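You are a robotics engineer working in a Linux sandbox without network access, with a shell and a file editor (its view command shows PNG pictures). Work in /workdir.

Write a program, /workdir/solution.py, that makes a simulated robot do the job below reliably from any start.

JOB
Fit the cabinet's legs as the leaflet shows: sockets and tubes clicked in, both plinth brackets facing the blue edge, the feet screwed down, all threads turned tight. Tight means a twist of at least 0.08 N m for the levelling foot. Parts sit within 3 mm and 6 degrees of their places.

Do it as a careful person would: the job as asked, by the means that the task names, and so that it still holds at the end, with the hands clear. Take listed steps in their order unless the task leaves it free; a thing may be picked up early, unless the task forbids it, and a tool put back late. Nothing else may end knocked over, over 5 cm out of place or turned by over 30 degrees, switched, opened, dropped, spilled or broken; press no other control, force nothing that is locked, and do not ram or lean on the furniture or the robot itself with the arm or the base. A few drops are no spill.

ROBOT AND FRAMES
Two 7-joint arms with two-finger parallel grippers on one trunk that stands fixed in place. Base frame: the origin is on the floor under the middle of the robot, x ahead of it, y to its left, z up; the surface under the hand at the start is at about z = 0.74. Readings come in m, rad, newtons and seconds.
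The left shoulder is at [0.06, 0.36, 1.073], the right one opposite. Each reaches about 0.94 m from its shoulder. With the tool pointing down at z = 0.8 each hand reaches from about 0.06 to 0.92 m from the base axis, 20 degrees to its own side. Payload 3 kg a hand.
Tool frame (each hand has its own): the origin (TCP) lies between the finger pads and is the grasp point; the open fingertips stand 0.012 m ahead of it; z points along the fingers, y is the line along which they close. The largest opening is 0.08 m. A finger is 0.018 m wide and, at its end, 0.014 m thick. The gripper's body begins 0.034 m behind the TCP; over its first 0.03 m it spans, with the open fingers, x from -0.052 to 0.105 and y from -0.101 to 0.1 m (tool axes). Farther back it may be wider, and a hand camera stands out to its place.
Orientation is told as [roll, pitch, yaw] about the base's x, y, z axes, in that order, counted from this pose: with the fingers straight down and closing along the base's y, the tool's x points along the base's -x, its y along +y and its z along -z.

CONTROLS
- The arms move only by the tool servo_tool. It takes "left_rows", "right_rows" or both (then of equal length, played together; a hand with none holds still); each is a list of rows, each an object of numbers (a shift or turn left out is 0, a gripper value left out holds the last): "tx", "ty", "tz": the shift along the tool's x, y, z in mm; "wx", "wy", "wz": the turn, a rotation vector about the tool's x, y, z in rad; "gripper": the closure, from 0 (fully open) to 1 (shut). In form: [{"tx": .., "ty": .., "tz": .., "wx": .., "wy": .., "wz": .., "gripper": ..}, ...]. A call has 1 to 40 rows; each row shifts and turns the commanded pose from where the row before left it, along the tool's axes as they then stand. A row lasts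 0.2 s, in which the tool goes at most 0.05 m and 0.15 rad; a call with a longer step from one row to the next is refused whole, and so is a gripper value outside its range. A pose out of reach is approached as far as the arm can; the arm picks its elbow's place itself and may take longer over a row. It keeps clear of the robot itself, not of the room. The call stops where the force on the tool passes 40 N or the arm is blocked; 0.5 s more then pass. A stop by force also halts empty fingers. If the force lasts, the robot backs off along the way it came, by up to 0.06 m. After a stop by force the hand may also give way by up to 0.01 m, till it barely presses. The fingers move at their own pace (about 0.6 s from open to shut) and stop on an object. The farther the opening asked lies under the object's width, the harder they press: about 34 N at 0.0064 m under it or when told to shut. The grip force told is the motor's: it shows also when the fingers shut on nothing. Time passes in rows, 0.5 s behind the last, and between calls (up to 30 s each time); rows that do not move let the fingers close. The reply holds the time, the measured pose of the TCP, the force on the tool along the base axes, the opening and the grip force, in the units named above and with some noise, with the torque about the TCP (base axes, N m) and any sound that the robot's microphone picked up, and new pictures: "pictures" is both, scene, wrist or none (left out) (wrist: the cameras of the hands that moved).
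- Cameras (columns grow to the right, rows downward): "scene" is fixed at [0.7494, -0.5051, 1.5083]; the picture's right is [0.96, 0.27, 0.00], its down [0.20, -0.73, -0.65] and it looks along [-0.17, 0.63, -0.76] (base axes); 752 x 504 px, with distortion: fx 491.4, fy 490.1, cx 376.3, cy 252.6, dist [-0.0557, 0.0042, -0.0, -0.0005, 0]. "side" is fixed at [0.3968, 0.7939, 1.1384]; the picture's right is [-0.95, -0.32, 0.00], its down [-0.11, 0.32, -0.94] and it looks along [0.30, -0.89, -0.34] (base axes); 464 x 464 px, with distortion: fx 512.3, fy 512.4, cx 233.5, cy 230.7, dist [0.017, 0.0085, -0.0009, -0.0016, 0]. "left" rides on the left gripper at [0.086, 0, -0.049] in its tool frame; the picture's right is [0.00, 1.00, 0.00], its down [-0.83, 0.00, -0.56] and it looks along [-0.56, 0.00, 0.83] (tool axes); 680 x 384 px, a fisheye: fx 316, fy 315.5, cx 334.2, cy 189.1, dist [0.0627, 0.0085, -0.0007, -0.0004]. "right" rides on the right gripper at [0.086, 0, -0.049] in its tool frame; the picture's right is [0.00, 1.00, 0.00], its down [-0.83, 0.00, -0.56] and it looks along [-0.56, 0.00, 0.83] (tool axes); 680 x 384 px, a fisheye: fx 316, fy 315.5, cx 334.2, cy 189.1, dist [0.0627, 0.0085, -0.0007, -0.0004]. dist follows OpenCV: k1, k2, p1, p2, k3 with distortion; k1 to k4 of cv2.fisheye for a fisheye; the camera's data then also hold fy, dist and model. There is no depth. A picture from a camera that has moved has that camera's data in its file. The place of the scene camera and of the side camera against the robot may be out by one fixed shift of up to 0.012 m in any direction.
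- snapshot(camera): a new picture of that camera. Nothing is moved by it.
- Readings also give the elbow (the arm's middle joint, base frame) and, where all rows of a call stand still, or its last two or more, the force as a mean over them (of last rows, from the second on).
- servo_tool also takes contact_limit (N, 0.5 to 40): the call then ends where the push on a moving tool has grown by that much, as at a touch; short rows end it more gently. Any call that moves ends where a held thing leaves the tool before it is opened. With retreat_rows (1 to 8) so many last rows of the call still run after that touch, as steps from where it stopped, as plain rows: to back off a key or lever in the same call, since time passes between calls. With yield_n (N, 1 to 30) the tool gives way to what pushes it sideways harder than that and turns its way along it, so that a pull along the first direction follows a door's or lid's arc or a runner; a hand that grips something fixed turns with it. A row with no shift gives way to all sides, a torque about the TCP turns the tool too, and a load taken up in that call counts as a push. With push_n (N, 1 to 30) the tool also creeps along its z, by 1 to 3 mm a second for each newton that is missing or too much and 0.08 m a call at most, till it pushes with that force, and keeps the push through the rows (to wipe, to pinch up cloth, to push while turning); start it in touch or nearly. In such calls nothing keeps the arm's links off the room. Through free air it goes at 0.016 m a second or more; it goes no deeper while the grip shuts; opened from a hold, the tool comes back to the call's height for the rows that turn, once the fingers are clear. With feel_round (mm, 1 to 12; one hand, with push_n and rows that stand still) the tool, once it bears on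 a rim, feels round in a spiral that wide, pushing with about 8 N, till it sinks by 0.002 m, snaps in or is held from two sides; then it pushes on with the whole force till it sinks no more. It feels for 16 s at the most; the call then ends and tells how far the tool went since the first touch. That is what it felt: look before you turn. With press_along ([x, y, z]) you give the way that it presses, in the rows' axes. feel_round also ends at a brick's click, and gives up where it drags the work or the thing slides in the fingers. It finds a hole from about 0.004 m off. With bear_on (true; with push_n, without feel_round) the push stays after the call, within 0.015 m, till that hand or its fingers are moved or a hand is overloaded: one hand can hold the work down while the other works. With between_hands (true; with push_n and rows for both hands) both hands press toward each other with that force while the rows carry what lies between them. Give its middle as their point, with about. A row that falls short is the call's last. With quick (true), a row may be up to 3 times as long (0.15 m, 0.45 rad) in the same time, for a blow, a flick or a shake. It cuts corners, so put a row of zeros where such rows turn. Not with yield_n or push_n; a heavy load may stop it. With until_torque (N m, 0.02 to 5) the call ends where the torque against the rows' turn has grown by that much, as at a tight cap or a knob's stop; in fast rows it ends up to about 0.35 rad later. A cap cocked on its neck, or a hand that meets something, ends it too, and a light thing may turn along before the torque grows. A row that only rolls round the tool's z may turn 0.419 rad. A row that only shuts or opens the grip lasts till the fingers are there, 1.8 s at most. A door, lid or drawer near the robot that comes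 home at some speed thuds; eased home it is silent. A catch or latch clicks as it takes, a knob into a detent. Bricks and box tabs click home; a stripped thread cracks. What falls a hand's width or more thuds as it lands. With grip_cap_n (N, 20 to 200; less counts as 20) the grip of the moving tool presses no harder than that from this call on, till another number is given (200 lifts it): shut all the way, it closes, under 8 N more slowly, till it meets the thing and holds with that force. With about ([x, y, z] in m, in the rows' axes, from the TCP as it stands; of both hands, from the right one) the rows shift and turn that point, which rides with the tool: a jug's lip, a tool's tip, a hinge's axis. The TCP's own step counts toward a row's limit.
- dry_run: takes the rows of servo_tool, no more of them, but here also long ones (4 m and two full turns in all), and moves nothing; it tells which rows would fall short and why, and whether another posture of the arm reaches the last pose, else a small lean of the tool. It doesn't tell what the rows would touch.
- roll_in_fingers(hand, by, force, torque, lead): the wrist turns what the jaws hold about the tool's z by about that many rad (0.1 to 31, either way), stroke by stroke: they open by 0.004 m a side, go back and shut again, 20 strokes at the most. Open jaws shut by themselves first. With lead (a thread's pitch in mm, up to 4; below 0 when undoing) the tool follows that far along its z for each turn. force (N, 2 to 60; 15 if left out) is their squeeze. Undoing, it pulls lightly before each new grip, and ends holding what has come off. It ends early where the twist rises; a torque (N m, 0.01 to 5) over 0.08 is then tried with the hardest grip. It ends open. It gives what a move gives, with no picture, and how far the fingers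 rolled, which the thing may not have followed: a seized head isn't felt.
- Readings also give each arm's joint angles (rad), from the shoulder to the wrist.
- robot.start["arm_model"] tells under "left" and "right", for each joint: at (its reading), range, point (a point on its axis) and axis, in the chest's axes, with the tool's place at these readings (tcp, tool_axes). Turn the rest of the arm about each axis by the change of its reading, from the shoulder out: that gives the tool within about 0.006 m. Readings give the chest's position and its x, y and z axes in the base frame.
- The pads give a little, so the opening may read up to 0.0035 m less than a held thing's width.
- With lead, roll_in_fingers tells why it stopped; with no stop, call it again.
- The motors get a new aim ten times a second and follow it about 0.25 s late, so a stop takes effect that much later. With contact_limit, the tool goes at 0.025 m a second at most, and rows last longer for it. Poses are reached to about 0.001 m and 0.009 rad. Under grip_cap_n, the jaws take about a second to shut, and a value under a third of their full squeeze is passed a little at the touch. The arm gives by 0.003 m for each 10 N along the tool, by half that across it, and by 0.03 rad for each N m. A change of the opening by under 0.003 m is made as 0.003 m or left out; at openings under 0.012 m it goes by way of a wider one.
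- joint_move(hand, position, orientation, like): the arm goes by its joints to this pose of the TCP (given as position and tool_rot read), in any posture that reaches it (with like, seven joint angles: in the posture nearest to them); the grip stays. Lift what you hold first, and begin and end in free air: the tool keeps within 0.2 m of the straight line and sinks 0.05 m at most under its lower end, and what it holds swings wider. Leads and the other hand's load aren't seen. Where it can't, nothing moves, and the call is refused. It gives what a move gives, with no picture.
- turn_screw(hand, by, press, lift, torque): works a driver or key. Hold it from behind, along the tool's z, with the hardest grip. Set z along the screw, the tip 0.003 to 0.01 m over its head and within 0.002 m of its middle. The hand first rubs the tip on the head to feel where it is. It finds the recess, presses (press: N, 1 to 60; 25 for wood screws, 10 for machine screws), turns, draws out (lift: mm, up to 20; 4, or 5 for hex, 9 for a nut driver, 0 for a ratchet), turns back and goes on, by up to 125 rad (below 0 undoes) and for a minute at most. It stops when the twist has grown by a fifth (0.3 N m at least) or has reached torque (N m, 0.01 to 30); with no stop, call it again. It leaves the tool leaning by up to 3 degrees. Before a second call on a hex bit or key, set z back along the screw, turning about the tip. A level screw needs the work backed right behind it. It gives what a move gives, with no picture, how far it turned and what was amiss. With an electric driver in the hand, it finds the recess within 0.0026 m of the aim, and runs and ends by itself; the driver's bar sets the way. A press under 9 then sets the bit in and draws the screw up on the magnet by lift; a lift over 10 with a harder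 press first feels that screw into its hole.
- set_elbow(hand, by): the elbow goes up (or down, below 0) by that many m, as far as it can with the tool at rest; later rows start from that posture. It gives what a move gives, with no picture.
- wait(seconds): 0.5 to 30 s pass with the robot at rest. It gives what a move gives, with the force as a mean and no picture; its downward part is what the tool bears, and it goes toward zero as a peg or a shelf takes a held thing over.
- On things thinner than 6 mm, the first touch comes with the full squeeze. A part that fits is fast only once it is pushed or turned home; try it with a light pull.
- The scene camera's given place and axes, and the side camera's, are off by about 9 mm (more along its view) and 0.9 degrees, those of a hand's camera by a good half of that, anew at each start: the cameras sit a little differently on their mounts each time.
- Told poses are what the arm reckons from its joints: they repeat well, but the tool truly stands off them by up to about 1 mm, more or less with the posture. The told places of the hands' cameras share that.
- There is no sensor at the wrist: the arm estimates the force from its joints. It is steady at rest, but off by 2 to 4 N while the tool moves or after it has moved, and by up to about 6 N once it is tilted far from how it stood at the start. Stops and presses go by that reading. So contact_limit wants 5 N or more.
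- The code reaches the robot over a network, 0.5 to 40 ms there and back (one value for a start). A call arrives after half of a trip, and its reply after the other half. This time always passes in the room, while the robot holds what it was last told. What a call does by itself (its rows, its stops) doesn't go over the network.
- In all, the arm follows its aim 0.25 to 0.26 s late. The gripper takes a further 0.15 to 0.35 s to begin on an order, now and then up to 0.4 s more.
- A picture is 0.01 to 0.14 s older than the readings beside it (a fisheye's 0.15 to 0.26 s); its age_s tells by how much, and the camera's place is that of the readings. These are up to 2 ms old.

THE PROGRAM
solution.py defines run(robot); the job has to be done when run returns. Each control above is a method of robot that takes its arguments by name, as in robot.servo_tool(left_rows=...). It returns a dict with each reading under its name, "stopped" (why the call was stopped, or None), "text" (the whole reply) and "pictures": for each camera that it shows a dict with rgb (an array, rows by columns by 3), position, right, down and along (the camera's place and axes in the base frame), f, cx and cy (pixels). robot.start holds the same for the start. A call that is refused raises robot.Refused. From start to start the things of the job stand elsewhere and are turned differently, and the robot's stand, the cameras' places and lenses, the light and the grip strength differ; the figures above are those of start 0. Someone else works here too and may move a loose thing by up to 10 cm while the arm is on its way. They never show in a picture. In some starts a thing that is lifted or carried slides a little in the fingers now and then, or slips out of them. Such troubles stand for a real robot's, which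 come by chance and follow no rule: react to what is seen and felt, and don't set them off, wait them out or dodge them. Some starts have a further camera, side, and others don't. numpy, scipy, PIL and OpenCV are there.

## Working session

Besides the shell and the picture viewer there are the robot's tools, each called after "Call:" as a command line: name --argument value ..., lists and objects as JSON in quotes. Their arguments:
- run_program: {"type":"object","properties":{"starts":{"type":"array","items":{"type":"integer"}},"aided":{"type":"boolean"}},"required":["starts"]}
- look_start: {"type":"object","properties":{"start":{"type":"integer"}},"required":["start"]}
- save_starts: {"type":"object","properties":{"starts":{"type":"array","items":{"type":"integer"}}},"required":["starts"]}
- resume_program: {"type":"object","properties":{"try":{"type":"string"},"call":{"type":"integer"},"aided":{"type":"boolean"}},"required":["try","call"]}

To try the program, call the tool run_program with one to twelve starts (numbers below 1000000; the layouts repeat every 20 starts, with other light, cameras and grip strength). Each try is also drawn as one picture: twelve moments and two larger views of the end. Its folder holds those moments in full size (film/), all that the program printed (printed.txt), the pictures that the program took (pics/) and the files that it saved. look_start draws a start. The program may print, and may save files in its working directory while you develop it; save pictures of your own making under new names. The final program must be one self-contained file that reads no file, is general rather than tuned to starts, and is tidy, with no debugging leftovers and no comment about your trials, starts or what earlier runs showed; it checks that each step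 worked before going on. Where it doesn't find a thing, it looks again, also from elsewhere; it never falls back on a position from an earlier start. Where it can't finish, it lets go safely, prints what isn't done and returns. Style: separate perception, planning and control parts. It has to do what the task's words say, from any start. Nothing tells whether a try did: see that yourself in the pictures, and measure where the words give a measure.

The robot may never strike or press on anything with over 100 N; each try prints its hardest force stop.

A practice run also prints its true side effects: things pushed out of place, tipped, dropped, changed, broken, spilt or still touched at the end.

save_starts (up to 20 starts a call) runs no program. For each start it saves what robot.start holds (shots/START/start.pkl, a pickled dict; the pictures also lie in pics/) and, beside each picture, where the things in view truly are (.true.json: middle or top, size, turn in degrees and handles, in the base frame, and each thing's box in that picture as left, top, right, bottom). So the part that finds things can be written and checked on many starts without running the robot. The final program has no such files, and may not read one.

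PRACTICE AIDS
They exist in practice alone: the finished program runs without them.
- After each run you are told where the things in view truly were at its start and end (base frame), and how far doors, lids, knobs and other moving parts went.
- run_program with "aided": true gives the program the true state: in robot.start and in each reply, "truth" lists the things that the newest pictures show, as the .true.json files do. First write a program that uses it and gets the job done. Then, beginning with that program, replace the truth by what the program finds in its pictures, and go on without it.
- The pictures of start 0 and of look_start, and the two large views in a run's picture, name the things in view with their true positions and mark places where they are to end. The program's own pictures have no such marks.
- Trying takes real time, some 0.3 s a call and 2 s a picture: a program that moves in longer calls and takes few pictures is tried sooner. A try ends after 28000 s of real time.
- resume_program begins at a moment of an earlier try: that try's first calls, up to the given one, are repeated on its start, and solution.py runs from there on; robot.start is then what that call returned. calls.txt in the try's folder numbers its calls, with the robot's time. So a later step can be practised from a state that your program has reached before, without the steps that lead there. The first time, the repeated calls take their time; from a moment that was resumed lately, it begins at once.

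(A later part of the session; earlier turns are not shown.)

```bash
        self._servo([{}] * 10, push_n=force, yield_n=3)

    def screw(self, angle, torque):
        """Roll the foot in the fingers; tells whether it ended at that torque."""
        reply = self._call(self.robot.roll_in_fingers, hand=self.side, by=angle, force=15, torque=torque,
                           lead=THREAD_PITCH_MM)
        return "rose to the torque" in reply["text"]
E
cat > src/6_job.py <<'E'


# ======================================================================================
# The job
# ======================================================================================

ATTEMPTS = 10                                                     # for one part on one leg
ROUND_VIEWS = ((0.0, 0.1), (0.0, 0.8), (1.2, 0.6), (-1.2, 0.6))   # (turn, slant) of the line of sight
SURE = 0.45                                                       # share of an outline that confirms a part


class Job:
    def __init__(self, robot):
        self.arms = [Arm(robot, "left"), Arm(robot, "right")]
        self.scene = None
        self.working = None

    # ---- getting about ----

    def obstacles(self, without=None):
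        return self.scene.obstacles(without) if self.scene else []

    def park(self, arm):
        rest = Pose(arm.shoulder + (0.38, 0.12 * np.sign(arm.shoulder[1]), 0.0), DOWN)
        if np.linalg.norm(arm.pose.p - rest.p) > 0.02:
            arm.travel(route(arm, rest, WIDEST, self.obstacles()), gap=WIDEST)

    def move(self, arm, goal, gap=WIDEST, load=None, look=True):
        """Take the hand to a pose, with the other arm out of the way."""
        for other in self.arms:
            if other is not arm:
                self.park(other)
        self.working = arm
        way = route(arm, goal, max(gap, arm.gap), self.obstacles(), load)
        return arm.travel(way, gap=None if load else gap, look=look)

    # ---- looking ----

    def look_round(self, arm, point, sights=ROUND_VIEWS, distance=0.32):
        """Views of a point from those of the given directions that the arm can take."""
        views = []
        for swerve, slant in sights:
            about = turn((0.5 * arm.bearing(point) + swerve) * Z)
            axes = about @ turn((0.47 - slant) * Y) @ DOWN
            eye = point + distance * about @ (-np.sin(slant), 0, np.cos(slant))
            tool = Pose(eye - axes @ arm.camera.p, axes)
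            if arm.may_reach(tool) and room(arm, tool, WIDEST, self.obstacles()) > 0.025 and arm.reaches([tool]):
                views.append(self.move(arm, tool))
        return views

    def locate_panel(self):
        for arm in self.arms:
            panel = find_panel(arm.first_view)
            if panel:
                return panel
        for x, y, arm in product((0.62, 0.45, 0.75), (0.05, 0.25, 0.45), self.arms):
            point = np.array([x, y * np.sign(arm.shoulder[1]), TABLE_TOP])
            for view in self.look_round(arm, point, ((0.0, 0.4),), 0.42):
                panel = find_panel(view)
                if panel:
                    return panel
        raise Setback("the panel was not found")

    def survey(self):
        """Find the panel, calibrate both hand cameras on its holes, and find the parts."""
        panel, views, sides = self.locate_panel(), [], []
        for arm in self.arms:
            side = np.sign(arm.shoulder[1]) * Y
            own = self.look_round(arm, panel.p + 0.05 * side, ROUND_VIEWS + ((0.0, 0.45),), 0.36)
            own += self.look_round(arm, panel.p + 0.25 * side, distance=0.34)
            arm.correction, seen = calibrate(own, panel)
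            if self.scene is None:
                panel, self.scene = seen, Scene(seen)
            arm.set_offset(panel.p - seen.p)
            for view in own:
                view.shift(arm.offset)
            views += own
            sides.append(panel.p + 0.25 * side)
        for side in sides:
            self.scene.loose += find_parts(views, self.scene.loose, self.scene.furniture, self.scene.missing(), side)
        self.scene.furnish()
        if any(self.scene.missing().values()):
            self.take_stock(panel.p)
            self.scene.furnish()

    def take_stock(self, place):
        """Look round a place, then farther afield, until all loose parts are accounted for."""
        scene, views = self.scene, []
        farther = [scene.panel.p + (x, y, 0) for x, y in product((0, 0.15, -0.15), (0, -0.25, 0.25, -0.45, 0.45))]
        stations = [np.r_[place[:2], scene.panel.p[2]]]
        stations += sorted((s for s in farther if apart(s, place) > 0.1), key=lambda s: apart(s, place))
        for station in stations:
            arm = min(self.arms, key=lambda a: apart(a.shoulder, station) - 0.1 * (a is self.working))
            views += self.look_round(arm, station)
            self.recheck(views, station)
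            scene.loose += find_parts(views, scene.parts(), scene.furniture, scene.missing(), station)
            if not any(scene.missing().values()):
                return

    def recheck(self, views, station):
        """Forget the loose parts near a station that are no longer where they were."""
        for part in [p for p in self.scene.loose if apart(p.middle, station) < 0.2]:
            showing = [view for view in views if view.shows(view.project(part.middle), 25)]
            if len(showing) >= 2:
                spread = [0.003] * 3 + [0.05 * (part.pose.tilt > 0.01)] * 2 + [0.05]
                part.pose, support = refine(part, showing, self.scene.obstacles(part), spread)
                if support < SURE:
                    self.scene.loose.remove(part)

    def sight_part(self, part, view):
        """Correct a loose part's pose from a close view."""
        fallen = part.pose.tilt > 0.01
        spread = (0.004, 0.004, 0.0005 * fallen, 0.02 * fallen, 0.02 * fallen, 0.1)
        pose, support = refine(part, [view], self.scene.obstacles(part), spread, windows=(10, 5, 3, 2))
        if support < SURE:
            raise Setback(f"the {part.shape.name} is not where it was")
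        part.pose = pose

    def sight_leg(self, leg, view, others):
        """Correct a leg's place from a close view of its hole or of what stands in it."""
        stack = [part for part in self.scene.stack(leg) if part.shape in (SOCKET, TUBE)]
        mark = stack[-1] if stack else Part(HOLE, Pose(leg.base))
        others = others + [p for p in self.scene.parts() if p.shape is not mark.shape or apart(p.pose.p, leg.base) > 0]
        pose, support = refine(mark, [view], others, (0.004, 0.004, 0, 0, 0, 0), windows=(10, 5, 3, 2))
        if support < SURE:
            raise Setback(f"{leg.name} is not where it was")
        leg.base = leg.base + pose.p - mark.pose.p

    def sight_hold(self, grip, view):
        """Correct the hold if the view shows that the part has slid in the fingers."""
        tool = view.tool
        held = grip.part.at(tool @ grip.hold.inverse())
        pose, support = refine(held, [view], self.scene.parts(), (0.004, 0.0007, 0.004, 0.005, 0.08, 0.02),
                               tool.R, tool.p, windows=(12, 6, 3, 2))
        if support > SURE and np.linalg.norm(pose(held.shape.skin) - held.points, axis=1).max() > 0.002:
            grip.hold = pose.inverse() @ tool
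        return grip.part.at(tool @ grip.hold.inverse())

    def sight_entered(self, part, leg, view):
        """Find how deep a part stands on its leg."""
        shape, scene = part.shape, self.scene
        others = scene.parts(part) + scene.furniture
        fits = [refine(part.at(Pose(scene.place(shape, leg, height).p, swing(part.pose.axis, Z) @ part.pose.R)),
                       [view], others, (0.0005, 0.0005, 0.004, 0, 0, 0.1))
                for height in np.arange(shape.seat, shape.mouth, 0.006)]
        part.pose, support = max(fits, key=lambda fit: fit[1])
        if support < SURE:
            raise Setback(f"the {shape.name} is not seen on {leg.name}")

    # ---- handling ----

    def approach(self, grip):
        """Bring the open fingers round the part, after a last close look at it."""
        arm = grip.arm
        self.sight_part(grip.part, self.move(arm, backed(grip.tool, BACK_OFF), grip.opening))
        arm.settle_at(backed(grip.tool, BACK_OFF - 0.015))
        if not arm.creep(grip.tool):
            raise Setback(f"the fingers met something on their way to the {grip.part.shape.name}")

    def pick(self, grip):
        self.approach(grip)
        grip.arm.close_on(grip.width)
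        grip.hold = grip.part.pose.inverse() @ grip.arm.pose
        self.scene.loose.remove(grip.part)

    def carry(self, grip, goal):
        """Take the held part to a pose and give the view from there."""
        view = self.move(grip.arm, goal @ grip.hold, grip.width, grip.part.at(grip.hold.inverse()))
        if grip.arm.gap < grip.width - 0.008:
            grip.arm.holding = False
            raise Setback(f"the {grip.part.shape.name} is no longer in the fingers")
        return view

    def let_go(self, grip):
        """Release the part, draw back, and give the view from there."""
        arm = grip.arm
        grip.part.pose = arm.pose @ grip.hold.inverse()
        arm.set_gap(grip.opening)
        if grip.part not in self.scene.loose:
            self.scene.loose.append(grip.part)
        return arm.go(backed(arm.pose, BACK_OFF), 0.02, look=True)

    def set_down(self, grip, goal):
        self.sight_hold(grip, self.carry(grip, goal.shifted(0.04 * Z)))
        grip.arm.creep((goal @ grip.hold).shifted(-0.003 * Z), 6)
        self.let_go(grip)
        self.scene.loose.remove(grip.part)
        self.take_stock(goal.p)

    def lead_in(self, grip, axes, leg):
        """Lead the held part into its place on the leg, far enough for it to stay there."""
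        arm, shape, origin = grip.arm, grip.part.shape, grip.part.pose
        for _ in range(4):
            view = self.carry(grip, Pose(leg.base + (shape.mouth + BACK_OFF) * Z, axes))
            held = self.sight_hold(grip, view)
            if shape.round:
                axes = swing(held.pose.axis, Z) @ held.pose.R
            self.sight_leg(leg, view, [held])
            arm.settle_at(Pose(leg.base + (shape.mouth + 0.004) * Z, axes) @ grip.hold)
            arm.feel_in()
            if (arm.pose @ grip.hold.inverse()).p[2] < leg.base[2] + shape.mouth - shape.entry:
                self.sight_entered(grip.part, leg, self.let_go(grip))
                return
            arm.go(arm.pose.shifted(0.02 * Z), 0.005)
        self.set_down(grip, origin)

    def bring(self, shape, leg):
        """Put a part into the leg, or where that can't be done at once, make one easier to take."""
        plan = plan_fitting(self.scene, self.arms, shape, leg)
        if plan:
            self.pick(plan[0])
            self.lead_in(*plan, leg)
            return True
        plan = plan_setting_down(self.scene, self.arms, shape, leg)
        if plan:
            self.pick(plan[0])
            self.set_down(*plan)
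        return plan is not None

    # ---- making fast ----

    def click_in(self, part, leg):
        """Press on the part's rim with the fingertips until it clicks."""
        shape, rim = part.shape, part.shape.solids[-1]
        grip = plan_grip(self.scene, self.arms, part, straight=True)
        arm, gap = grip.arm, rim.radius + rim.bore - 0.011

        def on_top(height):
            return Pose(leg.base + (height + shape.length + 0.012) * Z, grip.tool.R)

        standing = part.pose.p[2] - leg.base[2]
        self.move(arm, on_top(standing + 0.02), gap, look=False)
        arm.settle_at(on_top(standing + 0.004))
        arm.push(30)
        for _ in range(2):
            if not arm.clicked:
                arm.go(on_top(standing + 0.004), 0.01)
                arm.creep(on_top(shape.seat - 0.03), 40)
        view = arm.go(on_top(shape.seat + 0.045), 0.015, gap=grip.opening, look=True)
        self.sight_entered(part, leg, view)
        return arm.clicked and abs(part.pose.p[2] - leg.base[2] - shape.seat) < 0.003

    def square(self, part, leg):
        """See that the bracket lies on the collar with its plate to the blue edge; else set it so."""
        goal = self.scene.place(BRACKET, leg)
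        error = wrap(heading(part.pose.R[:, 0]) - heading(goal.R[:, 0]))
        if abs(error) < np.radians(4) and part.pose.p[2] - goal.p[2] < 0.0025:
            return True
        grip = plan_grip(self.scene, self.arms, part, straight=False)
        self.approach(grip)
        grip.arm.close_on(grip.width)
        grip.hold = part.pose.inverse() @ grip.arm.pose
        for share in np.linspace(0, 1, 2 + int(abs(error) / 0.3))[1:]:
            grip.arm.creep(Pose(part.pose.p, turn(-share * error * Z) @ part.pose.R) @ grip.hold, 12)
        grip.arm.creep(goal @ grip.hold, 6)
        self.sight_entered(part, leg, self.let_go(grip))
        return False

    def screw_down(self, part, leg):
        """Turn the foot until the thread is tight, and try the twist once more."""
        grip = plan_grip(self.scene, self.arms, part, straight=True)
        arm = grip.arm
        self.approach(grip)
        turns = 2 * np.pi * THREAD_LENGTH * 1000 / THREAD_PITCH_MM
        tight = (arm.screw(turns + 6, 0.15) or arm.screw(turns, 0.15)) and arm.screw(1, 0.3)
        arm.set_gap(WIDEST)
        self.sight_entered(part, leg, arm.go(backed(arm.pose, BACK_OFF), 0.02, look=True))
        return tight and abs(part.pose.p[2] - leg.base[2] - FOOT.seat) < 0.003

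    # ---- the steps ----

    def recover(self):
        """Let go, draw the hand back and find out how things stand now."""
        arm = self.working
        place = arm.pose.p
        if arm.holding:
            arm.creep(arm.pose.shifted((TABLE_TOP + 0.015 - place[2]) * Z), 6)
        arm.set_gap(min(WIDEST, max(arm.gap, 0.03) + 0.015))
        arm.creep(backed(arm.pose, 0.04), 15)
        self.take_stock(place)

    def fit(self, shape, leg):
        """One part on one leg; tells whether it is done."""
        finish = {SOCKET: self.click_in, TUBE: self.click_in, BRACKET: self.square, FOOT: self.screw_down}[shape]
        for arm in self.arms:
            arm.clicked = False
        upset = False
        for _ in range(ATTEMPTS):
            try:
                if upset:
                    self.recover()
                    upset = False
                part = self.scene.entered(shape, leg)
                if part is None:
                    if not self.bring(shape, leg):
                        return False
                elif finish(part, leg):
                    self.scene.loose.remove(part)
                    leg.fitted.append(shape)
                    return True
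            except Setback as setback:
                print(f"{shape.name} on {leg.name}: {setback}")
                upset = True
        return False

    def assemble(self):
        self.survey()
        for shape in KIT:
            legs = [leg for leg in self.scene.legs if leg.needs[len(leg.fitted):][:1] == [shape]]
            while legs:
                leg = next_leg(self.scene, self.arms, shape, legs)
                legs.remove(leg)
                self.fit(shape, leg)

    def leave(self):
        """Put down what is still held, take both hands clear and say what is left undone."""
        for arm in self.arms:
            try:
                if arm.holding:
                    arm.creep(arm.pose.shifted((TABLE_TOP + 0.015 - arm.pose.p[2]) * Z), 6)
                    arm.set_gap(WIDEST)
                self.park(arm)
            except Setback as setback:
                print(f"The {arm.side} hand could not be taken clear: {setback}")
        undone = [f"{shape.name} on {leg.name}" for leg in (self.scene.legs if self.scene else [])
                  for shape in leg.needs if shape not in leg.fitted]
        if self.scene is None or undone:
            print("Not done:", ", ".join(undone) or "all of it")
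        else:
            print("All four legs are fitted.")


def run(robot):
    job = Job(robot)
    try:
        job.assemble()
    except Setback as setback:
        print(f"Stopped: {setback}")
    job.leave()
E
python3 - <<'E'
s=open('/workdir/src/2_perception.py').read()
s=s.replace('''    def _stretch(self''','''    def shift(self, by):
        self.told, self.pose, self.tool = (pose.shifted(by) for pose in (self.told, self.pose, self.tool))
        self.fingers.pose = self.tool

    def _stretch(self''')
open('/workdir/src/2_perception.py','w').write(s)
E
cat > dev/debug.py <<'E'


# ---------------- development logging (not part of the final file) ----------------
import sys as _sys, time as _time, pickle as _pickle, traceback as _tb
np.set_printoptions(precision=1, suppress=True, linewidth=200)
def P(*a):
    with open('log.txt', 'a') as f: print(*a, file=f)
_T = {'truth': None, 'n': 0, 't': 0}
def _rv(R): return np.degrees(Rotation.from_matrix(R).as_rotvec())
def _near(part):
    T = [t for t in (_T['truth'] or []) if part.shape.name in t['name']]
    if not T: return ''
    t = min(T, key=lambda t: np.linalg.norm(np.array(t['centre']) - part.middle))
    return f"true-fit {(np.array(t['centre']) - part.middle) * 1e3} tilt {t.get('tilt')} yaw {t.get('yaw')}"
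class _Robot:
    def __init__(s, r): s._r = r; s.start = r.start; s.Refused = r.Refused
    def __getattr__(s, k):
        f = getattr(s._r, k)
        def g(**kw):
            who = _sys._getframe(1); names = []
            while who and len(names) < 7: names.append(who.f_code.co_name); who = who.f_back
            names = [n for n in names if not n.startswith(('_', '<')) and n not in ('travel', 'go', 'g', 'w')][:2]
            r = f(**kw); _T['n'] += 1
            if r.get('truth'): _T['truth'] = r['truth']
            side = kw.get('hand') or ('left' if 'left_rows' in kw else 'right')
            if k == 'dry_run':
                if 'every row' not in r['text']: P('   dry', side, r['text'][:150].replace('\n', ' '))
                return r
            if side + '_position' not in r: return r
            _T['t'] = r['t']
            P(f"{r['t']:6.1f} {side[0]} {'<'.join(names):22s} p={np.array(r[side + '_position']) * 1e3} r={np.degrees(r[side + '_tool_rot'])} F={np.array(r[side + '_wrist_force'])} g={r[side + '_finger_gap'] * 1e3:.1f}",
              r.get('heard') or '', str(r.get('stopped') or '')[:110], 'PIC' if r.get('pictures') else '')
            return r
        return g
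_refine = refine
def refine(part, views, others, spread, *a, **k):
    pose, sup = _refine(part, views, others, spread, *a, **k)
    who = _sys._getframe(1).f_code.co_name
    if who.startswith(('sight', 'recheck')):
        P(f"     {who} {part.shape.name} d={(pose.p - part.pose.p) * 1e3} rot={_rv(pose.R @ part.pose.R.T)} sup={sup:.2f}", _near(part.at(pose)) if who != 'sight_leg' else pose.p * 1e3)
    return pose, sup
_find = find_parts
def find_parts(views, known, furniture, wanted, centre):
    t = _time.time(); r = _find(views, known, furniture, wanted, centre)
    P('  find_parts', len(views), {k.name: v for k, v in wanted.items() if v}, centre * 1e3, f'{_time.time() - t:.1f}s')
    for p in r: P('     found', p.shape.name, p.pose.p * 1e3, 'tilt %.0f' % np.degrees(p.pose.tilt), _near(p))
    return r
_cal = calibrate
def calibrate(views, panel):
    c, p = _cal(views, panel); P('  calibrate', len(views), c.p * 1e3, _rv(c.R), p.p * 1e3, _rv(p.R)); return c, p
def _wrap(cls, name, show):
    f = getattr(cls, name)
    def w(self, *a, **k):
        try: r = f(self, *a, **k)
        except Setback as e:
            if name in ('bring', 'click_in', 'square', 'screw_down', 'recover'): P('!! SETBACK', name, e)
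            raise
        show(self, r, *a); return r
    setattr(cls, name, w)
_wrap(Job, 'sight_entered', lambda s, r, part, leg, view: P(f"     entered {part.shape.name} over seat {(part.pose.p - s.scene.place(part.shape, leg).p) * 1e3} yaw {np.degrees(wrap(heading(part.pose.R[:, 0]) - heading(s.scene.panel.R[:, 0]))):.1f}", _near(part)))
_wrap(Job, 'fit', lambda s, r, shape, leg: P('== fit', shape.name, leg.name, r, 'calls', _T['n'], 't', _T['t']))
for _n in ('bring', 'click_in', 'square', 'screw_down', 'recover'): _wrap(Job, _n, lambda *a: None)
for _n in ('plan_fitting', 'plan_setting_down'):
    def _mk(f, n):
        def w(*a):
            t = _time.time(); r = f(*a)
            P('  ' + n, f'{_time.time() - t:.1f}s', r and (r[0].arm.side, r[0].part.pose.p * 1e3, 'tilt %.0f lean %.0f skew %.0f w %.0f' % (*np.degrees([r[0].part.pose.tilt, lean(r[0].tool), lean(r[0].hold)]), r[0].width * 1e3)))
            return r
        return w
    globals()[_n] = _mk(globals()[_n], _n)
_run = run
def run(robot):
    try: _run(_Robot(robot))
    except Exception:
        P(_tb.format_exc()); raise
E
cat > build.sh <<'E'
#!/bin/bash
# build.sh [extra files]: assemble solution.py from src/
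cd /workdir; cat src/[1-9]_*.py "$@" > solution.py; python3 -m py_compile solution.py && wc -l solution.py
E
chmod +x build.sh; ./build.sh dev/debug.py; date
```

```text
1476 solution.py
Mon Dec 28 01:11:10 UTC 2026
```

Call:
run_program --starts '[0]' --aided true

```text
start 0: the program ran to its end; ended at 471 s after 3748 calls; force stops 7, the hardest at 50 N; side effects: none; picture: runs/012_start0/film.png
truly, at the start (base frame, m): plinth bracket middle [0.788, 0.308, 0.77], turned -90.0 degrees; plinth bracket middle [0.788, -0.208, 0.77], turned -90.0 degrees; leg socket middle [0.54, 0.263, 0.783], turned -90.0 degrees; leg socket middle [0.63, 0.263, 0.783], turned -90.0 degrees; leg socket middle [0.54, 0.353, 0.783], turned -90.0 degrees; leg socket middle [0.63, 0.353, 0.783], turned -90.0 degrees; leg tube middle [0.715, 0.263, 0.808], turned -90.0 degrees; leg tube middle [0.715, 0.353, 0.808], turned -90.0 degrees; leg tube middle [0.715, -0.163, 0.808], turned -90.0 degrees; leg tube middle [0.715, -0.253, 0.808], turned -90.0 degrees; levelling foot middle [0.54, -0.163, 0.796], turned -90.0 degrees; levelling foot middle [0.63, -0.163, 0.796], turned -90.0 degrees; levelling foot middle [0.54, -0.253, 0.796], turned -90.0 degrees; levelling foot middle [0.63, -0.253, 0.796], turned -90.0 degrees; cabinet floor panel middle [0.665, 0.05, 0.767], turned -90.0 degrees; cabinet legs board middle [0.66, 0.05, 0.76], turned -90.0 degrees
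truly, at the end (base frame, m): plinth bracket middle [0.788, 0.308, 0.77], turned -90.0 degrees; plinth bracket middle [0.788, -0.208, 0.77], turned -90.0 degrees; leg socket middle [0.755, -0.049, 0.788], turned -94.0 degrees; leg socket middle [0.63, 0.263, 0.783], turned -90.0 degrees; leg socket middle [0.575, -0.05, 0.788], turned -126.0 degrees; leg socket middle [0.63, 0.353, 0.783], turned -90.0 degrees; leg tube middle [0.715, 0.263, 0.808], turned -90.0 degrees; leg tube middle [0.715, 0.353, 0.808], turned -90.0 degrees; leg tube middle [0.755, -0.049, 0.832], turned -92.0 degrees; leg tube middle [0.715, -0.253, 0.808], turned -90.0 degrees; levelling foot middle [0.54, -0.163, 0.796], turned -90.0 degrees; levelling foot middle [0.63, -0.163, 0.796], turned -90.0 degrees; levelling foot middle [0.54, -0.253, 0.796], turned -90.0 degrees; levelling foot middle [0.63, -0.253, 0.796], turned -90.0 degrees; cabinet floor panel middle [0.665, 0.05, 0.767], turned -90.0 degrees; cabinet legs board middle [0.66, 0.05, 0.76], turned -90.0 degrees
socket on leg 1: no room to work on the socket
socket on leg 1: no room to work on the socket
socket on leg 1: no room to work on the socket
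socket on leg 1: the right arm was stopped on its way
socket on leg 1: the right arm was stopped on its way
socket on leg 1: the right arm was stopped on its way
socket on leg 1: the socket is not seen on leg 1
socket on leg 1: the right arm was stopped on its way
socket on leg 1: the socket is not seen on leg 1
tube on leg 3: no room to work on the tube
tube on leg 3: no room to work on the tube
tube on leg 3: no room to work on the tube
tube on leg 3: no room to work on the tube
tube on leg 3: no room to work on the tube
tube on leg 3: the right arm was stopped on its way
tube on leg 3: the right arm was stopped on its way
tube on leg 3: the right arm was stopped on its way
tube on leg 3: no room to work on the tube
Not done: socket on leg 1, tube on leg 1, bracket on leg 1, foot on leg 1, socket on leg 2, tube on leg 2, bracket on leg 2, foot on leg 2, tube on leg 3, foot on leg 3, socket on leg 4, tube on leg 4, foot on leg 4
```

```bash
cd /workdir; grep -c dry runs/012_start0/log.txt; grep -v '   dry' runs/012_start0/log.txt | sed -n '1,135p' | cut -c1-210; grep dry runs/012_start0/log.txt | sort | uniq -c | sort -rn | head -5
```

```text
3532
   3.2 r park<move              p=[ 439.5 -481.  1072.9] r=[0.1 0.2 0.1] F=[ 0.6 -0.2 -0.7] g=79.9   
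   6.1 l move<look_round        p=[ 685.1  101.5 1052. ] r=[  0.1  21.4 -11.4] F=[ 1.1 -0.6  0.2] g=79.9   PIC
   8.9 l move<look_round        p=[ 502.3  138.4 1001.4] r=[  0.1 -19.2 -11.5] F=[ 0.8 -0.3  2.6] g=79.9   PIC
  12.4 l move<look_round        p=[ 598.4   12.2 1030.4] r=[ 0.2 -7.2 57.1] F=[ 0.3 -1.   0.5] g=79.9   PIC
  17.2 l move<look_round        p=[ 641.9  215.7 1030.4] r=[  0.3  -7.7 -80.1] F=[ 0.7 -1.5  0.3] g=79.9   PIC
  20.5 l move<look_round        p=[ 589.3  120.6 1043.6] r=[  0.2   1.3 -11.6] F=[-0.9 -0.6  0.5] g=79.9   PIC
  23.0 l move<look_round        p=[ 688.2  305.6 1031.1] r=[-0.1 21.4 -2.5] F=[ 0.  -1.4  0.6] g=79.9   PIC
  25.7 l move<look_round        p=[512.9 313.8 988.6] r=[ -0.3 -19.1  -2.7] F=[ 0.4  1.1 -1.4] g=79.9   PIC
  29.3 l move<look_round        p=[ 618.4  214.1 1012.8] r=[ 0.  -7.4 66.3] F=[-0.8 -0.2  0.5] g=79.9   PIC
  34.2 l move<look_round        p=[ 629.   400.1 1014.6] r=[  0.   -7.4 -71.6] F=[-0.9 -0.5  0.2] g=79.9   PIC
  calibrate 9 [-3.5  7.   0.2] [-0.2 -0.5  0.4] [665.   48.7 775.6] [  0.    0.  179.9]
  37.8 l park<move              p=[ 439.9  479.5 1073.5] r=[0.1 0.  0. ] F=[ 0.5 -0.5  1.9] g=79.9   
  41.7 r move<look_round        p=[ 510.1  -44.  1007.9] r=[ -0.2 -18.9  15.4] F=[-3.5 -0.8  0.8] g=79.9   PIC
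  45.3 r move<look_round        p=[ 653.1 -113.7 1035.8] r=[ 0.1 -7.8 84.1] F=[-0.3  0.7  1.6] g=79.9   PIC
  50.2 r move<look_round        p=[ 598.1   89.2 1035.5] r=[ -0.4  -7.8 -53.3] F=[ 0.9 -0.5  1.7] g=79.9   PIC
  53.5 r move<look_round        p=[ 594.6  -21.  1049.5] r=[ 0.3  1.1 15.2] F=[ 0.9 -0.7  0.3] g=79.9   PIC
  56.0 r move<look_round        p=[ 693.  -198.2 1038.8] r=[-0.1 21.   7.4] F=[ 0.3 -0.8  1.6] g=79.9   PIC
  58.6 r move<look_round        p=[ 518.8 -220.   994.9] r=[  0.3 -18.9   7.1] F=[-0.3 -0.4  1.4] g=79.9   PIC
  62.2 r move<look_round        p=[ 640.8 -299.7 1019.8] r=[ 0.1 -7.2 76.1] F=[-0.4  0.5  1.6] g=79.9   PIC
  66.9 r move<look_round        p=[ 616.4 -112.5 1019.9] r=[ -0.2  -7.7 -61.3] F=[-1.3 -2.   0.1] g=79.9   PIC
  calibrate 8 [-1.3 -3.7 -1.7] [-0.3  0.3 -0.1] [667.4  50.6 775.3] [  0.   0. 180.]
  find_parts 17 {'socket': 4, 'tube': 4, 'bracket': 2, 'foot': 4} [665.  298.7 775.6] 51.9s
     found socket [630.2 261.9 759.6] tilt 0 true-fit [-0.2  1.1 -0.1] tilt 0 yaw -90.0
     found socket [540.2 262.  759.7] tilt 0 true-fit [-0.2  1.  -0.2] tilt 0 yaw -90.0
     found socket [630.3 351.9 759.9] tilt 0 true-fit [-0.3  1.1 -0.4] tilt 0 yaw -90.0
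     found socket [540.4 352.  759.8] tilt 0 true-fit [-0.4  1.  -0.3] tilt 0 yaw -90.0
     found tube [715.1 261.8 757.9] tilt 0 true-fit [-0.1  1.2  0.1] tilt 0 yaw -90.0
     found tube [715.3 351.7 758. ] tilt 0 true-fit [-0.3  1.3  0. ] tilt 0 yaw -90.0
     found bracket [790.2 306.5 758.1] tilt 0 true-fit [-2.2  1.5 -0.1] tilt 0 yaw -90.0
     found tube [948.7  48.1 815.9] tilt 82 true-fit [-224.2 -162.5  -14.7] tilt 0 yaw -90.0
  find_parts 17 {'tube': 1, 'bracket': 1, 'foot': 4} [ 665.  -201.3  775.6] 12.5s
     found foot [ 539.9 -164.2  757.2] tilt 0 true-fit [0.1 1.2 0.6] tilt 0 yaw -90.0
     found foot [ 629.7 -164.1  757.5] tilt 0 true-fit [0.3 1.1 0.3] tilt 0 yaw -90.0
     found foot [ 539.8 -253.7  757.3] tilt 0 true-fit [0.2 0.7 0.5] tilt 0 yaw -90.0
     found foot [ 629.6 -254.   757.5] tilt 0 true-fit [0.4 1.  0.3] tilt 0 yaw -90.0
     found tube [ 714.4 -164.2  757.8] tilt 0 true-fit [0.6 1.2 0.2] tilt 0 yaw -90.0
     found bracket [ 789.4 -209.3  758.2] tilt 0 true-fit [-1.4  1.3 -0.2] tilt 0 yaw -90.0
  plan_fitting 17.8s ('right', array([540.2, 262. , 759.7]), 'tilt 0 lean 0 skew 0 w 40')
 102.1 r move<approach          p=[543.5 264.2 855.4] r=[-0.1 -0.4 50.3] F=[-0.4 -0.7  1.3] g=62.0   PIC
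     sight_part socket d=[-0.8  1.1  0. ] rot=[ 0.  0. -1.] sup=0.99 true-fit [ 0.6 -0.  -0.2] tilt 0 yaw -90.0
 103.2 r settle_at<approach     p=[542.1 265.  839.7] r=[ 0.2  0.  49.4] F=[ 0.4 -0.4  0.7] g=62.0   
 105.9 r creep<approach         p=[541.6 265.4 794.9] r=[-0.1  0.1 49.1] F=[-1.  -1.1  1.7] g=62.0   
 107.5 r close_on<pick          p=[541.7 265.3 794.8] r=[ 0.   0.1 49.1] F=[-1.  -1.1  1.7] g=39.9   
 111.0 r move<carry             p=[756.9 -49.7 871.5] r=[-0.3  0.1 44.4] F=[-0.3 -0.7  1.4] g=39.9   PIC
     sight_hold socket d=[ 0.1  0.9 -0.1] rot=[-0.2  0.2 -0. ] sup=0.96 true-fit [0.2 0.  0.2] tilt 0 yaw -95.0
     sight_leg hole d=[0.1 1.2 0. ] rot=[0. 0. 0.] sup=1.00 [754.8 -50.2 775.6]
 112.6 r settle_at<lead_in      p=[757.7 -47.1 815.1] r=[ 0.2  0.  44.9] F=[-0.1  0.6  2.4] g=39.9   
 113.5 r settle_at<lead_in      p=[756.6 -48.2 814.8] r=[-0.2  0.2 44.4] F=[0.6 0.3 3.2] g=39.9   
 121.0 r feel_in<lead_in        p=[758.3 -47.4 802.8] r=[-0.4  0.7 44.3] F=[ 1.   0.5 -0.2] g=39.9  stopped in row 3 (right hand): it sank and bears again, or is held from two sides; the commanded pose is now t
 121.9 r set_gap<let_go         p=[758.2 -47.5 802.7] r=[-0.4  0.7 44.3] F=[-0.9 -0.5  0.5] g=61.9   
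 123.4 r let_go<lead_in         p=[758.5 -47.1 862.5] r=[-0.4  0.7 44.3] F=[-0.4 -0.7 -0.6] g=61.9   PIC
     sight_entered socket d=[0.5 0.1 0.8] rot=[ 0.  -0.   0.1] sup=0.47 true-fit [0.7 0.1 4.1] tilt 2 yaw -95.0
     sight_entered socket d=[-0.2  0.1 -0.5] rot=[-0.  0. -3.] sup=0.93 true-fit [ 1.3  0.2 -0.6] tilt 2 yaw -95.0
     entered socket over seat [-0.2  0.1  5.5] yaw 116.6 true-fit [ 1.3  0.2 -0.6] tilt 2 yaw -95.0
 124.8 r move<click_in          p=[756.9 -48.2 848.5] r=[-0.2  0.  46.2] F=[0.6 0.7 2.8] g=24.9   
 125.9 r settle_at<click_in     p=[757.1 -48.5 830.8] r=[ 0.5  0.2 46.2] F=[-0.9  0.2  1.6] g=24.9   
 128.4 r push<click_in          p=[756.7 -49.6 824.8] r=[ 0.2  0.  46.6] F=[-4.4 -1.6 29.9] g=25.2 snap  
 129.9 r click_in<fit           p=[754.4 -49.9 848.8] r=[ 0.6  1.  46.1] F=[-1.6  0.1  0.3] g=62.2   PIC
     sight_entered socket d=[ 0.3 -0.2 -0.1] rot=[ 0.  -0.   0.3] sup=0.98 true-fit [ 0.8 -0.6  1. ] tilt 1 yaw -95.0
     sight_entered socket d=[ 0.1 -0.4 -2.3] rot=[-0.   0.  -0.8] sup=0.36 true-fit [ 1.1 -0.4 -2.8] tilt 1 yaw -95.0
     entered socket over seat [ 0.3 -0.2 -0.1] yaw 116.9 true-fit [ 0.8 -0.6  1. ] tilt 1 yaw -95.0
== fit socket leg 3 True calls 52 t 129.9
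  plan_fitting 133.4s ('left', array([540.4, 352. , 759.8]), 'tilt 0 lean 30 skew 30 w 40')
 140.8 r park<move              p=[ 442.7 -478.6 1072.1] r=[0.1 0.2 0.3] F=[-0.2 -0.6  2.9] g=79.9   
 144.8 l move<approach          p=[509.  355.9 846.2] r=[  0.  -29.8  -6.1] F=[-1.  -1.1  1.3] g=62.0   PIC
     sight_part socket d=[ 0.7 -0.5  0. ] rot=[ 0.   0.  -1.6] sup=0.83 true-fit [-1.1  1.4 -0.3] tilt 0 yaw -90.0
 145.9 l settle_at<approach     p=[517.1 354.6 832.8] r=[  0.2 -30.2  -7.5] F=[ 0.6 -0.9  1.1] g=62.0   
 148.4 l creep<approach         p=[540.1 351.4 794.3] r=[  0.  -29.8  -7.9] F=[-0.1  0.9  2. ] g=62.0   
 149.5 l close_on<pick          p=[539.9 351.8 794.5] r=[ -0.5 -29.9  -7.7] F=[0.  0.2 2.2] g=39.5   
 153.2 l move<carry             p=[574.1 -50.5 869. ] r=[ -0.3 -29.8 -45.1] F=[ 0.7 -1.5 -0.3] g=39.5   PIC
     sight_hold socket d=[-0.3 -0.4  0.8] rot=[-0.4 -0.1  0.3] sup=0.89 true-fit [-0.6  0.6 -0.6] tilt 0 yaw -127.0
     sight_leg hole d=[ 1.6 -0.9  0. ] rot=[0. 0. 0.] sup=1.00 [576.3 -52.  775.6]
 154.8 l settle_at<lead_in      p=[575.4 -51.5 814.1] r=[ -0.3 -29.8 -45.1] F=[-0.2 -0.4  3. ] g=39.5   
 164.1 l feel_in<lead_in        p=[574.4 -50.7 802.6] r=[  0.6 -30.1 -45.4] F=[-0.3 -1.1  3.1] g=39.5  stopped in row 3 (left hand): it sank and bears again, or is held from two sides; the commanded pose is now
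 165.6 l set_gap<let_go         p=[574.4 -50.7 802.6] r=[  0.6 -30.1 -45.4] F=[-0.9 -2.3  1.8] g=62.4   
 167.1 l let_go<lead_in         p=[552.9 -29.1 854.7] r=[  0.6 -30.1 -45.4] F=[-0.7 -0.3  1.4] g=62.4   PIC
     sight_entered socket d=[-0.4  0.2  0.5] rot=[0.  0.  0.1] sup=0.27 true-fit [-0.9  0.8  4.4] tilt 1 yaw -126.0
     sight_entered socket d=[-1.2 -0.  -1.4] rot=[0.  0.  3.1] sup=0.61 true-fit [-0.2  1.   0.3] tilt 1 yaw -126.0
     entered socket over seat [-1.2 -0.   4.6] yaw 63.5 true-fit [-0.2  1.   0.3] tilt 1 yaw -126.0
!! SETBACK click_in no room to work on the socket
 168.9 l set_gap<recover        p=[553.  -29.2 854.6] r=[  0.6 -30.1 -45.4] F=[-0.7 -0.3  1.5] g=77.6   
 171.2 l creep<recover          p=[538.6 -15.8 888.8] r=[  0.6 -30.1 -45.4] F=[ 0.9 -1.1 -0.8] g=77.6   
  find_parts 0 {} [552.9 -29.1 775.6] 0.0s
!! SETBACK click_in no room to work on the socket
 172.5 l set_gap<recover        p=[538.5 -15.9 888.8] r=[  0.6 -30.1 -45.4] F=[ 0.8 -1.  -0.9] g=77.6   
 174.8 l creep<recover          p=[524.1  -1.7 923.6] r=[  0.6 -30.1 -45.4] F=[ 0.1 -0.5  0.5] g=77.6   
  find_parts 0 {} [538.6 -15.8 775.6] 0.0s
!! SETBACK click_in no room to work on the socket
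 176.0 l set_gap<recover        p=[524.2  -1.7 923.5] r=[  0.6 -30.1 -45.4] F=[ 0.  -0.4  0.5] g=77.6   
 178.3 l creep<recover          p=[510.3  12.5 958.5] r=[  0.6 -30.1 -45.4] F=[-0.2 -0.6 -1.3] g=77.6   
  find_parts 0 {} [524.1  -1.7 775.6] 0.0s
 179.7 l park<move              p=[ 509.9   12.6 1025.9] r=[  0.6 -30.1 -45.4] F=[-2.5  1.1  1. ] g=77.6   
 185.6 r move<click_in          p=[580.5 -48.6 958.7] r=[ 3.6 -1.7 69. ] F=[ 0.3  0.4 -0.1] g=25.3  stopped in row 18 (right hand): the force on the tool passed its limit at 41 N (the readings are from after th
!! SETBACK click_in the right arm was stopped on its way
 186.5 r set_gap<recover        p=[582.  -49.9 958.4] r=[ 3.  -1.6 68.7] F=[-0.7 -0.5  1.3] g=45.4   
 188.2 r creep<recover          p=[582.2 -51.3 974.6] r=[ 2.3 -1.8 68.7] F=[-0.2 -0.2  0.2] g=45.4  stopped in row 6 (right hand): the force on the tool changed by as much as was asked (hand on the other arm); 
 188.9 l park<move              p=[ 506.1   17.9 1031.2] r=[  0.8 -30.3 -45.9] F=[-0.4  0.6  1.1] g=77.6   
 190.9 r move<look_round        p=[ 585.1  -49.3 1016.6] r=[ 4.7  0.5 58. ] F=[-0.4 -0.5 -0.2] g=79.9  stopped in row 8 (right hand): the force on the tool passed its limit at 48 N (the readings are from after 
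!! SETBACK recover the right arm was stopped on its way
 191.7 r set_gap<recover        p=[ 584.8  -51.4 1016.8] r=[ 5.1  1.6 56.7] F=[-0.3 -0.7  1.6] g=79.9   
 193.9 r creep<recover          p=[ 588.7  -51.6 1056.2] r=[ 5.1  1.7 56.8] F=[-1.1 -0.4  0.5] g=79.9   
 194.7 l park<move              p=[ 524.9   34.6 1032.2] r=[ -1.  -30.5 -43.3] F=[1.9 0.  0.5] g=77.6   
 196.2 r move<look_round        p=[ 592.5  -48.1 1056.9] r=[ 5.9  7.3 44.6] F=[ 0.  -0.7 -0.1] g=79.9  stopped in row 5 (left hand): the force on the tool passed its limit at 50 N (the readings are from after t
!! SETBACK recover the right arm was stopped on its way
 196.9 r set_gap<recover        p=[ 591.9  -49.4 1056.1] r=[ 6.   8.  43.6] F=[ 0.5 -0.7  0.4] g=79.9   
 199.2 r creep<recover          p=[ 598.7  -48.1 1096. ] r=[ 5.9  8.  43.6] F=[-0.5  0.7  0.8] g=79.9   
 199.9 l park<move              p=[ 545.4   51.8 1030.3] r=[ -3.2 -31.  -41.1] F=[0.4 0.9 1.1] g=77.6   
 201.4 r move<look_round        p=[ 616.   -44.5 1095.9] r=[ 2.8 17.8 22.6] F=[ 0.  -1.3  0.7] g=79.9   PIC
 202.2 l park<move              p=[ 545.4   51.8 1030.3] r=[ -3.2 -31.  -41.1] F=[-0.8 -0.2 -0.9] g=77.6   
 205.1 r move<look_round        p=[463.5 -83.4 980.1] r=[  0.  -18.8  15.6] F=[-1.4 -1.5  1.6] g=79.9   PIC
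 205.8 l park<move              p=[ 545.4   51.8 1030.3] r=[ -3.2 -31.  -41.1] F=[ 1.2 -1.8  2.3] g=77.6   
 209.3 r move<look_round        p=[ 584.  -138.5 1003.2] r=[-0.1 -7.5 83.8] F=[-0.5 -1.   1.8] g=79.9   PIC
     recheck foot d=[-0.6 -0.1  0.6] rot=[0. 0. 0.] sup=0.68 true-fit [ 0.7  1.3 -0.1] tilt 0 yaw -90.0
     recheck foot d=[-0.6 -0.1  0.5] rot=[ 0.  0. -0.] sup=0.66 true-fit [ 0.9  1.2 -0.2] tilt 0 yaw -90.0
     recheck tube d=[-0.7  0.  -0.5] rot=[ 0.   0.  -3.1] sup=0.81 true-fit [1.3 1.1 0.8] tilt 0 yaw -90.0
     recheck socket d=[-1.6  0.1  0.3] rot=[0.  0.  0.4] sup=0.92 true-fit [1.4 0.9 0. ] tilt 1 yaw -126.0
  find_parts 3 {} [590.1 -49.9 775.6] 0.0s
 210.4 l park<move              p=[ 545.4   51.8 1030.3] r=[ -3.2 -31.  -41.1] F=[ 0.  -1.4  2.1] g=77.6   
 212.7 r move<click_in          p=[578.1 -49.9 847.2] r=[ 0.  -0.1 83. ] F=[-1.  -0.5  1.7] g=25.3   
 213.8 r settle_at<click_in     p=[579.  -49.8 831. ] r=[ 0.  0. 83.] F=[-1.7 -0.6  2.4] g=25.3   
 216.3 r push<click_in          p=[578.9 -49.2 823.5] r=[ 0.   0.7 83. ] F=[-2.  -0.2 29.7] g=25.3 snap  
 217.8 r click_in<fit           p=[577.5 -51.3 853.6] r=[ 0.3  1.1 82.9] F=[ 1.5 -1.5 -0.8] g=62.4   PIC
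     sight_entered socket d=[0.  0.5 0. ] rot=[-0.  -0.  -1.6] sup=0.25 true-fit [-1.3  1.5 -0.1] tilt 0 yaw -126.0
     sight_entered socket d=[-1.7 -0.1 -2.5] rot=[0. 0. 0.] sup=0.18 true-fit [ 0.4  2.1 -3.7] tilt 0 yaw -126.0
!! SETBACK click_in the socket is not seen on leg 1
 218.8 r set_gap<recover        p=[577.5 -51.3 853.6] r=[ 0.3  1.1 82.9] F=[ 1.5 -1.5 -0.9] g=77.4   
 221.1 r creep<recover          p=[578.1 -50.9 893.8] r=[ 0.3  1.1 82.9] F=[ 0.2 -1.9 -0.7] g=77.4   
 221.8 l park<move              p=[ 545.3   52.3 1029.9] r=[ -3.2 -30.9 -41.1] F=[-0.2 -0.3 -0.3] g=77.6   
 225.3 r move<look_round        p=[ 590.1  -42.7 1020.8] r=[ 4.4 11.2 35.7] F=[-0.9  0.3  1.4] g=77.4  stopped in row 16 (right hand): the force on the tool passed its limit at 49 N (the readings are from after
!! SETBACK recover the right arm was stopped on its way
 226.1 r set_gap<recover        p=[ 590.9  -44.9 1020.7] r=[ 4.3 12.1 34.5] F=[-1.4  0.1  0.2] g=77.4   
 228.4 r creep<recover          p=[ 599.9  -42.4 1059.5] r=[ 4.4 12.1 34.6] F=[-1.5 -1.6 -1.2] g=77.4   
 229.1 l park<move              p=[ 562.5   64.5 1026.4] r=[ -6.6 -31.5 -37.2] F=[1.4 1.2 1.1] g=77.6   
 232.0 r move<look_round        p=[461.4 -79.1 980.9] r=[  0.  -18.8  15.5] F=[ 0.5 -1.4  1.9] g=77.4   PIC
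 232.7 l park<move              p=[ 562.4   64.3 1026.5] r=[ -6.4 -31.5 -37.4] F=[-0.7  1.1  1. ] g=77.6   
     24    dry left left hand would fall short: row 1, 2, 3, 4, 5 (row 1: joint 5, 6 at its end (1 is at the shoulder); short by 0.342 m and 0.576 rad; another posture of
     24    dry left left hand would fall short: row 1, 2, 3, 4, 5 (row 1: joint 5, 6 at its end (1 is at the shoulder); short by 0.171 m and 0.506 rad; another posture of
     23    dry left left hand would fall short: row 1, 2, 3, 4 (row 1: joint 5, 6 at its end (1 is at the shoulder); short by 0.342 m and 0.576 rad; another posture of th
     22    dry left left hand would fall short: row 1, 2, 3, 4, 5, 6 (row 1: joint 5, 6 at its end (1 is at the shoulder); short by 0.087 m and 0.611 rad; another posture
     22    dry left left hand would fall short: row 1, 2, 3, 4, 5 (row 1: joint 5, 6 at its end (1 is at the shoulder); short by 0.171 m and 0.419 rad; another posture of
```

View /workdir/runs/012_start0/film.png

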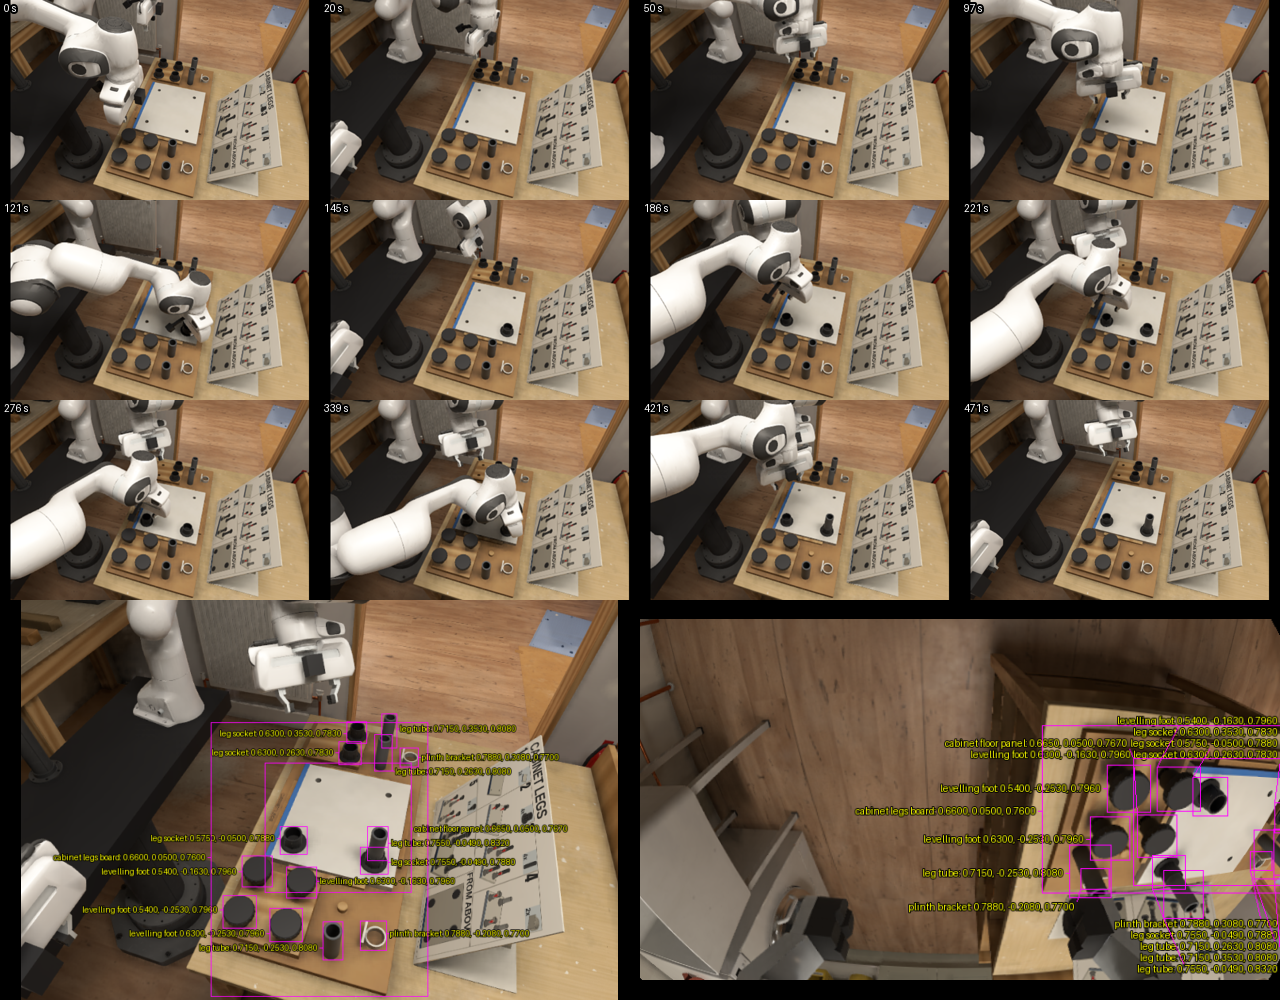

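```bash
cd /workdir; ls runs/012_start0 runs/012_start0/film | head -40; grep -n '' runs/012_start0/calls.txt | sed -n '1,12p'; grep dry runs/012_start0/log.txt | head -8; grep 'q=\|joint' runs/009_start1/log.txt | head -3
```

```text
runs/012_start0:
calls.txt
film
film.png
log.txt
pics
printed.txt
solution.py

runs/012_start0/film:
00_0s.png
01_20s.png
02_50s.png
03_97s.png
04_121s.png
05_145s.png
06_186s.png
07_221s.png
08_276s.png
09_339s.png
10_421s.png
11_471s.png
1:1 0.1 s dry_run
2:2 3.2 s servo_tool
3:3 6.1 s servo_tool
4:4 6.1 s dry_run
5:5 8.9 s servo_tool
6:6 8.9 s dry_run
7:7 12.4 s servo_tool
8:8 12.4 s dry_run
9:9 17.2 s servo_tool
10:10 17.2 s dry_run
11:11 20.5 s servo_tool
12:12 20.5 s dry_run
   dry left left hand would fall short: row 4, 5 (row 4: the arm would meet the other arm; short by 0.123 m and 0.401 rad; no clear posture reaches the last pose 
   dry left left hand would fall short: row 4, 5 (row 4: the arm would meet the other arm; short by 0.123 m and 0.506 rad; no clear posture reaches the last pose 
   dry left left hand would fall short: row 4, 5 (row 4: the arm would meet the other arm; short by 0.123 m and 0.593 rad; no clear posture reaches the last pose 
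   dry left left hand would fall short: row 4, 5 (row 4: the arm would meet the other arm; short by 0.123 m and 0.698 rad; no clear posture reaches the last pose 
   dry left left hand would fall short: row 4, 5 (row 4: the arm would meet the other arm; short by 0.123 m and 0.593 rad; no clear posture reaches the last pose 
   dry left left hand would fall short: row 4, 5 (row 4: the arm would meet the other arm; short by 0.123 m and 0.698 rad; no clear posture reaches the last pose 
   dry left left hand would fall short: row 4, 5, 6 (row 4: the arm would meet the other arm; short by 0.013 m and 0.087 rad; no clear posture reaches the last po
   dry left left hand would fall short: row 4, 5, 6 (row 4: the arm would meet the other arm; short by 0.012 m and 0.087 rad; no clear posture reaches the last po
```

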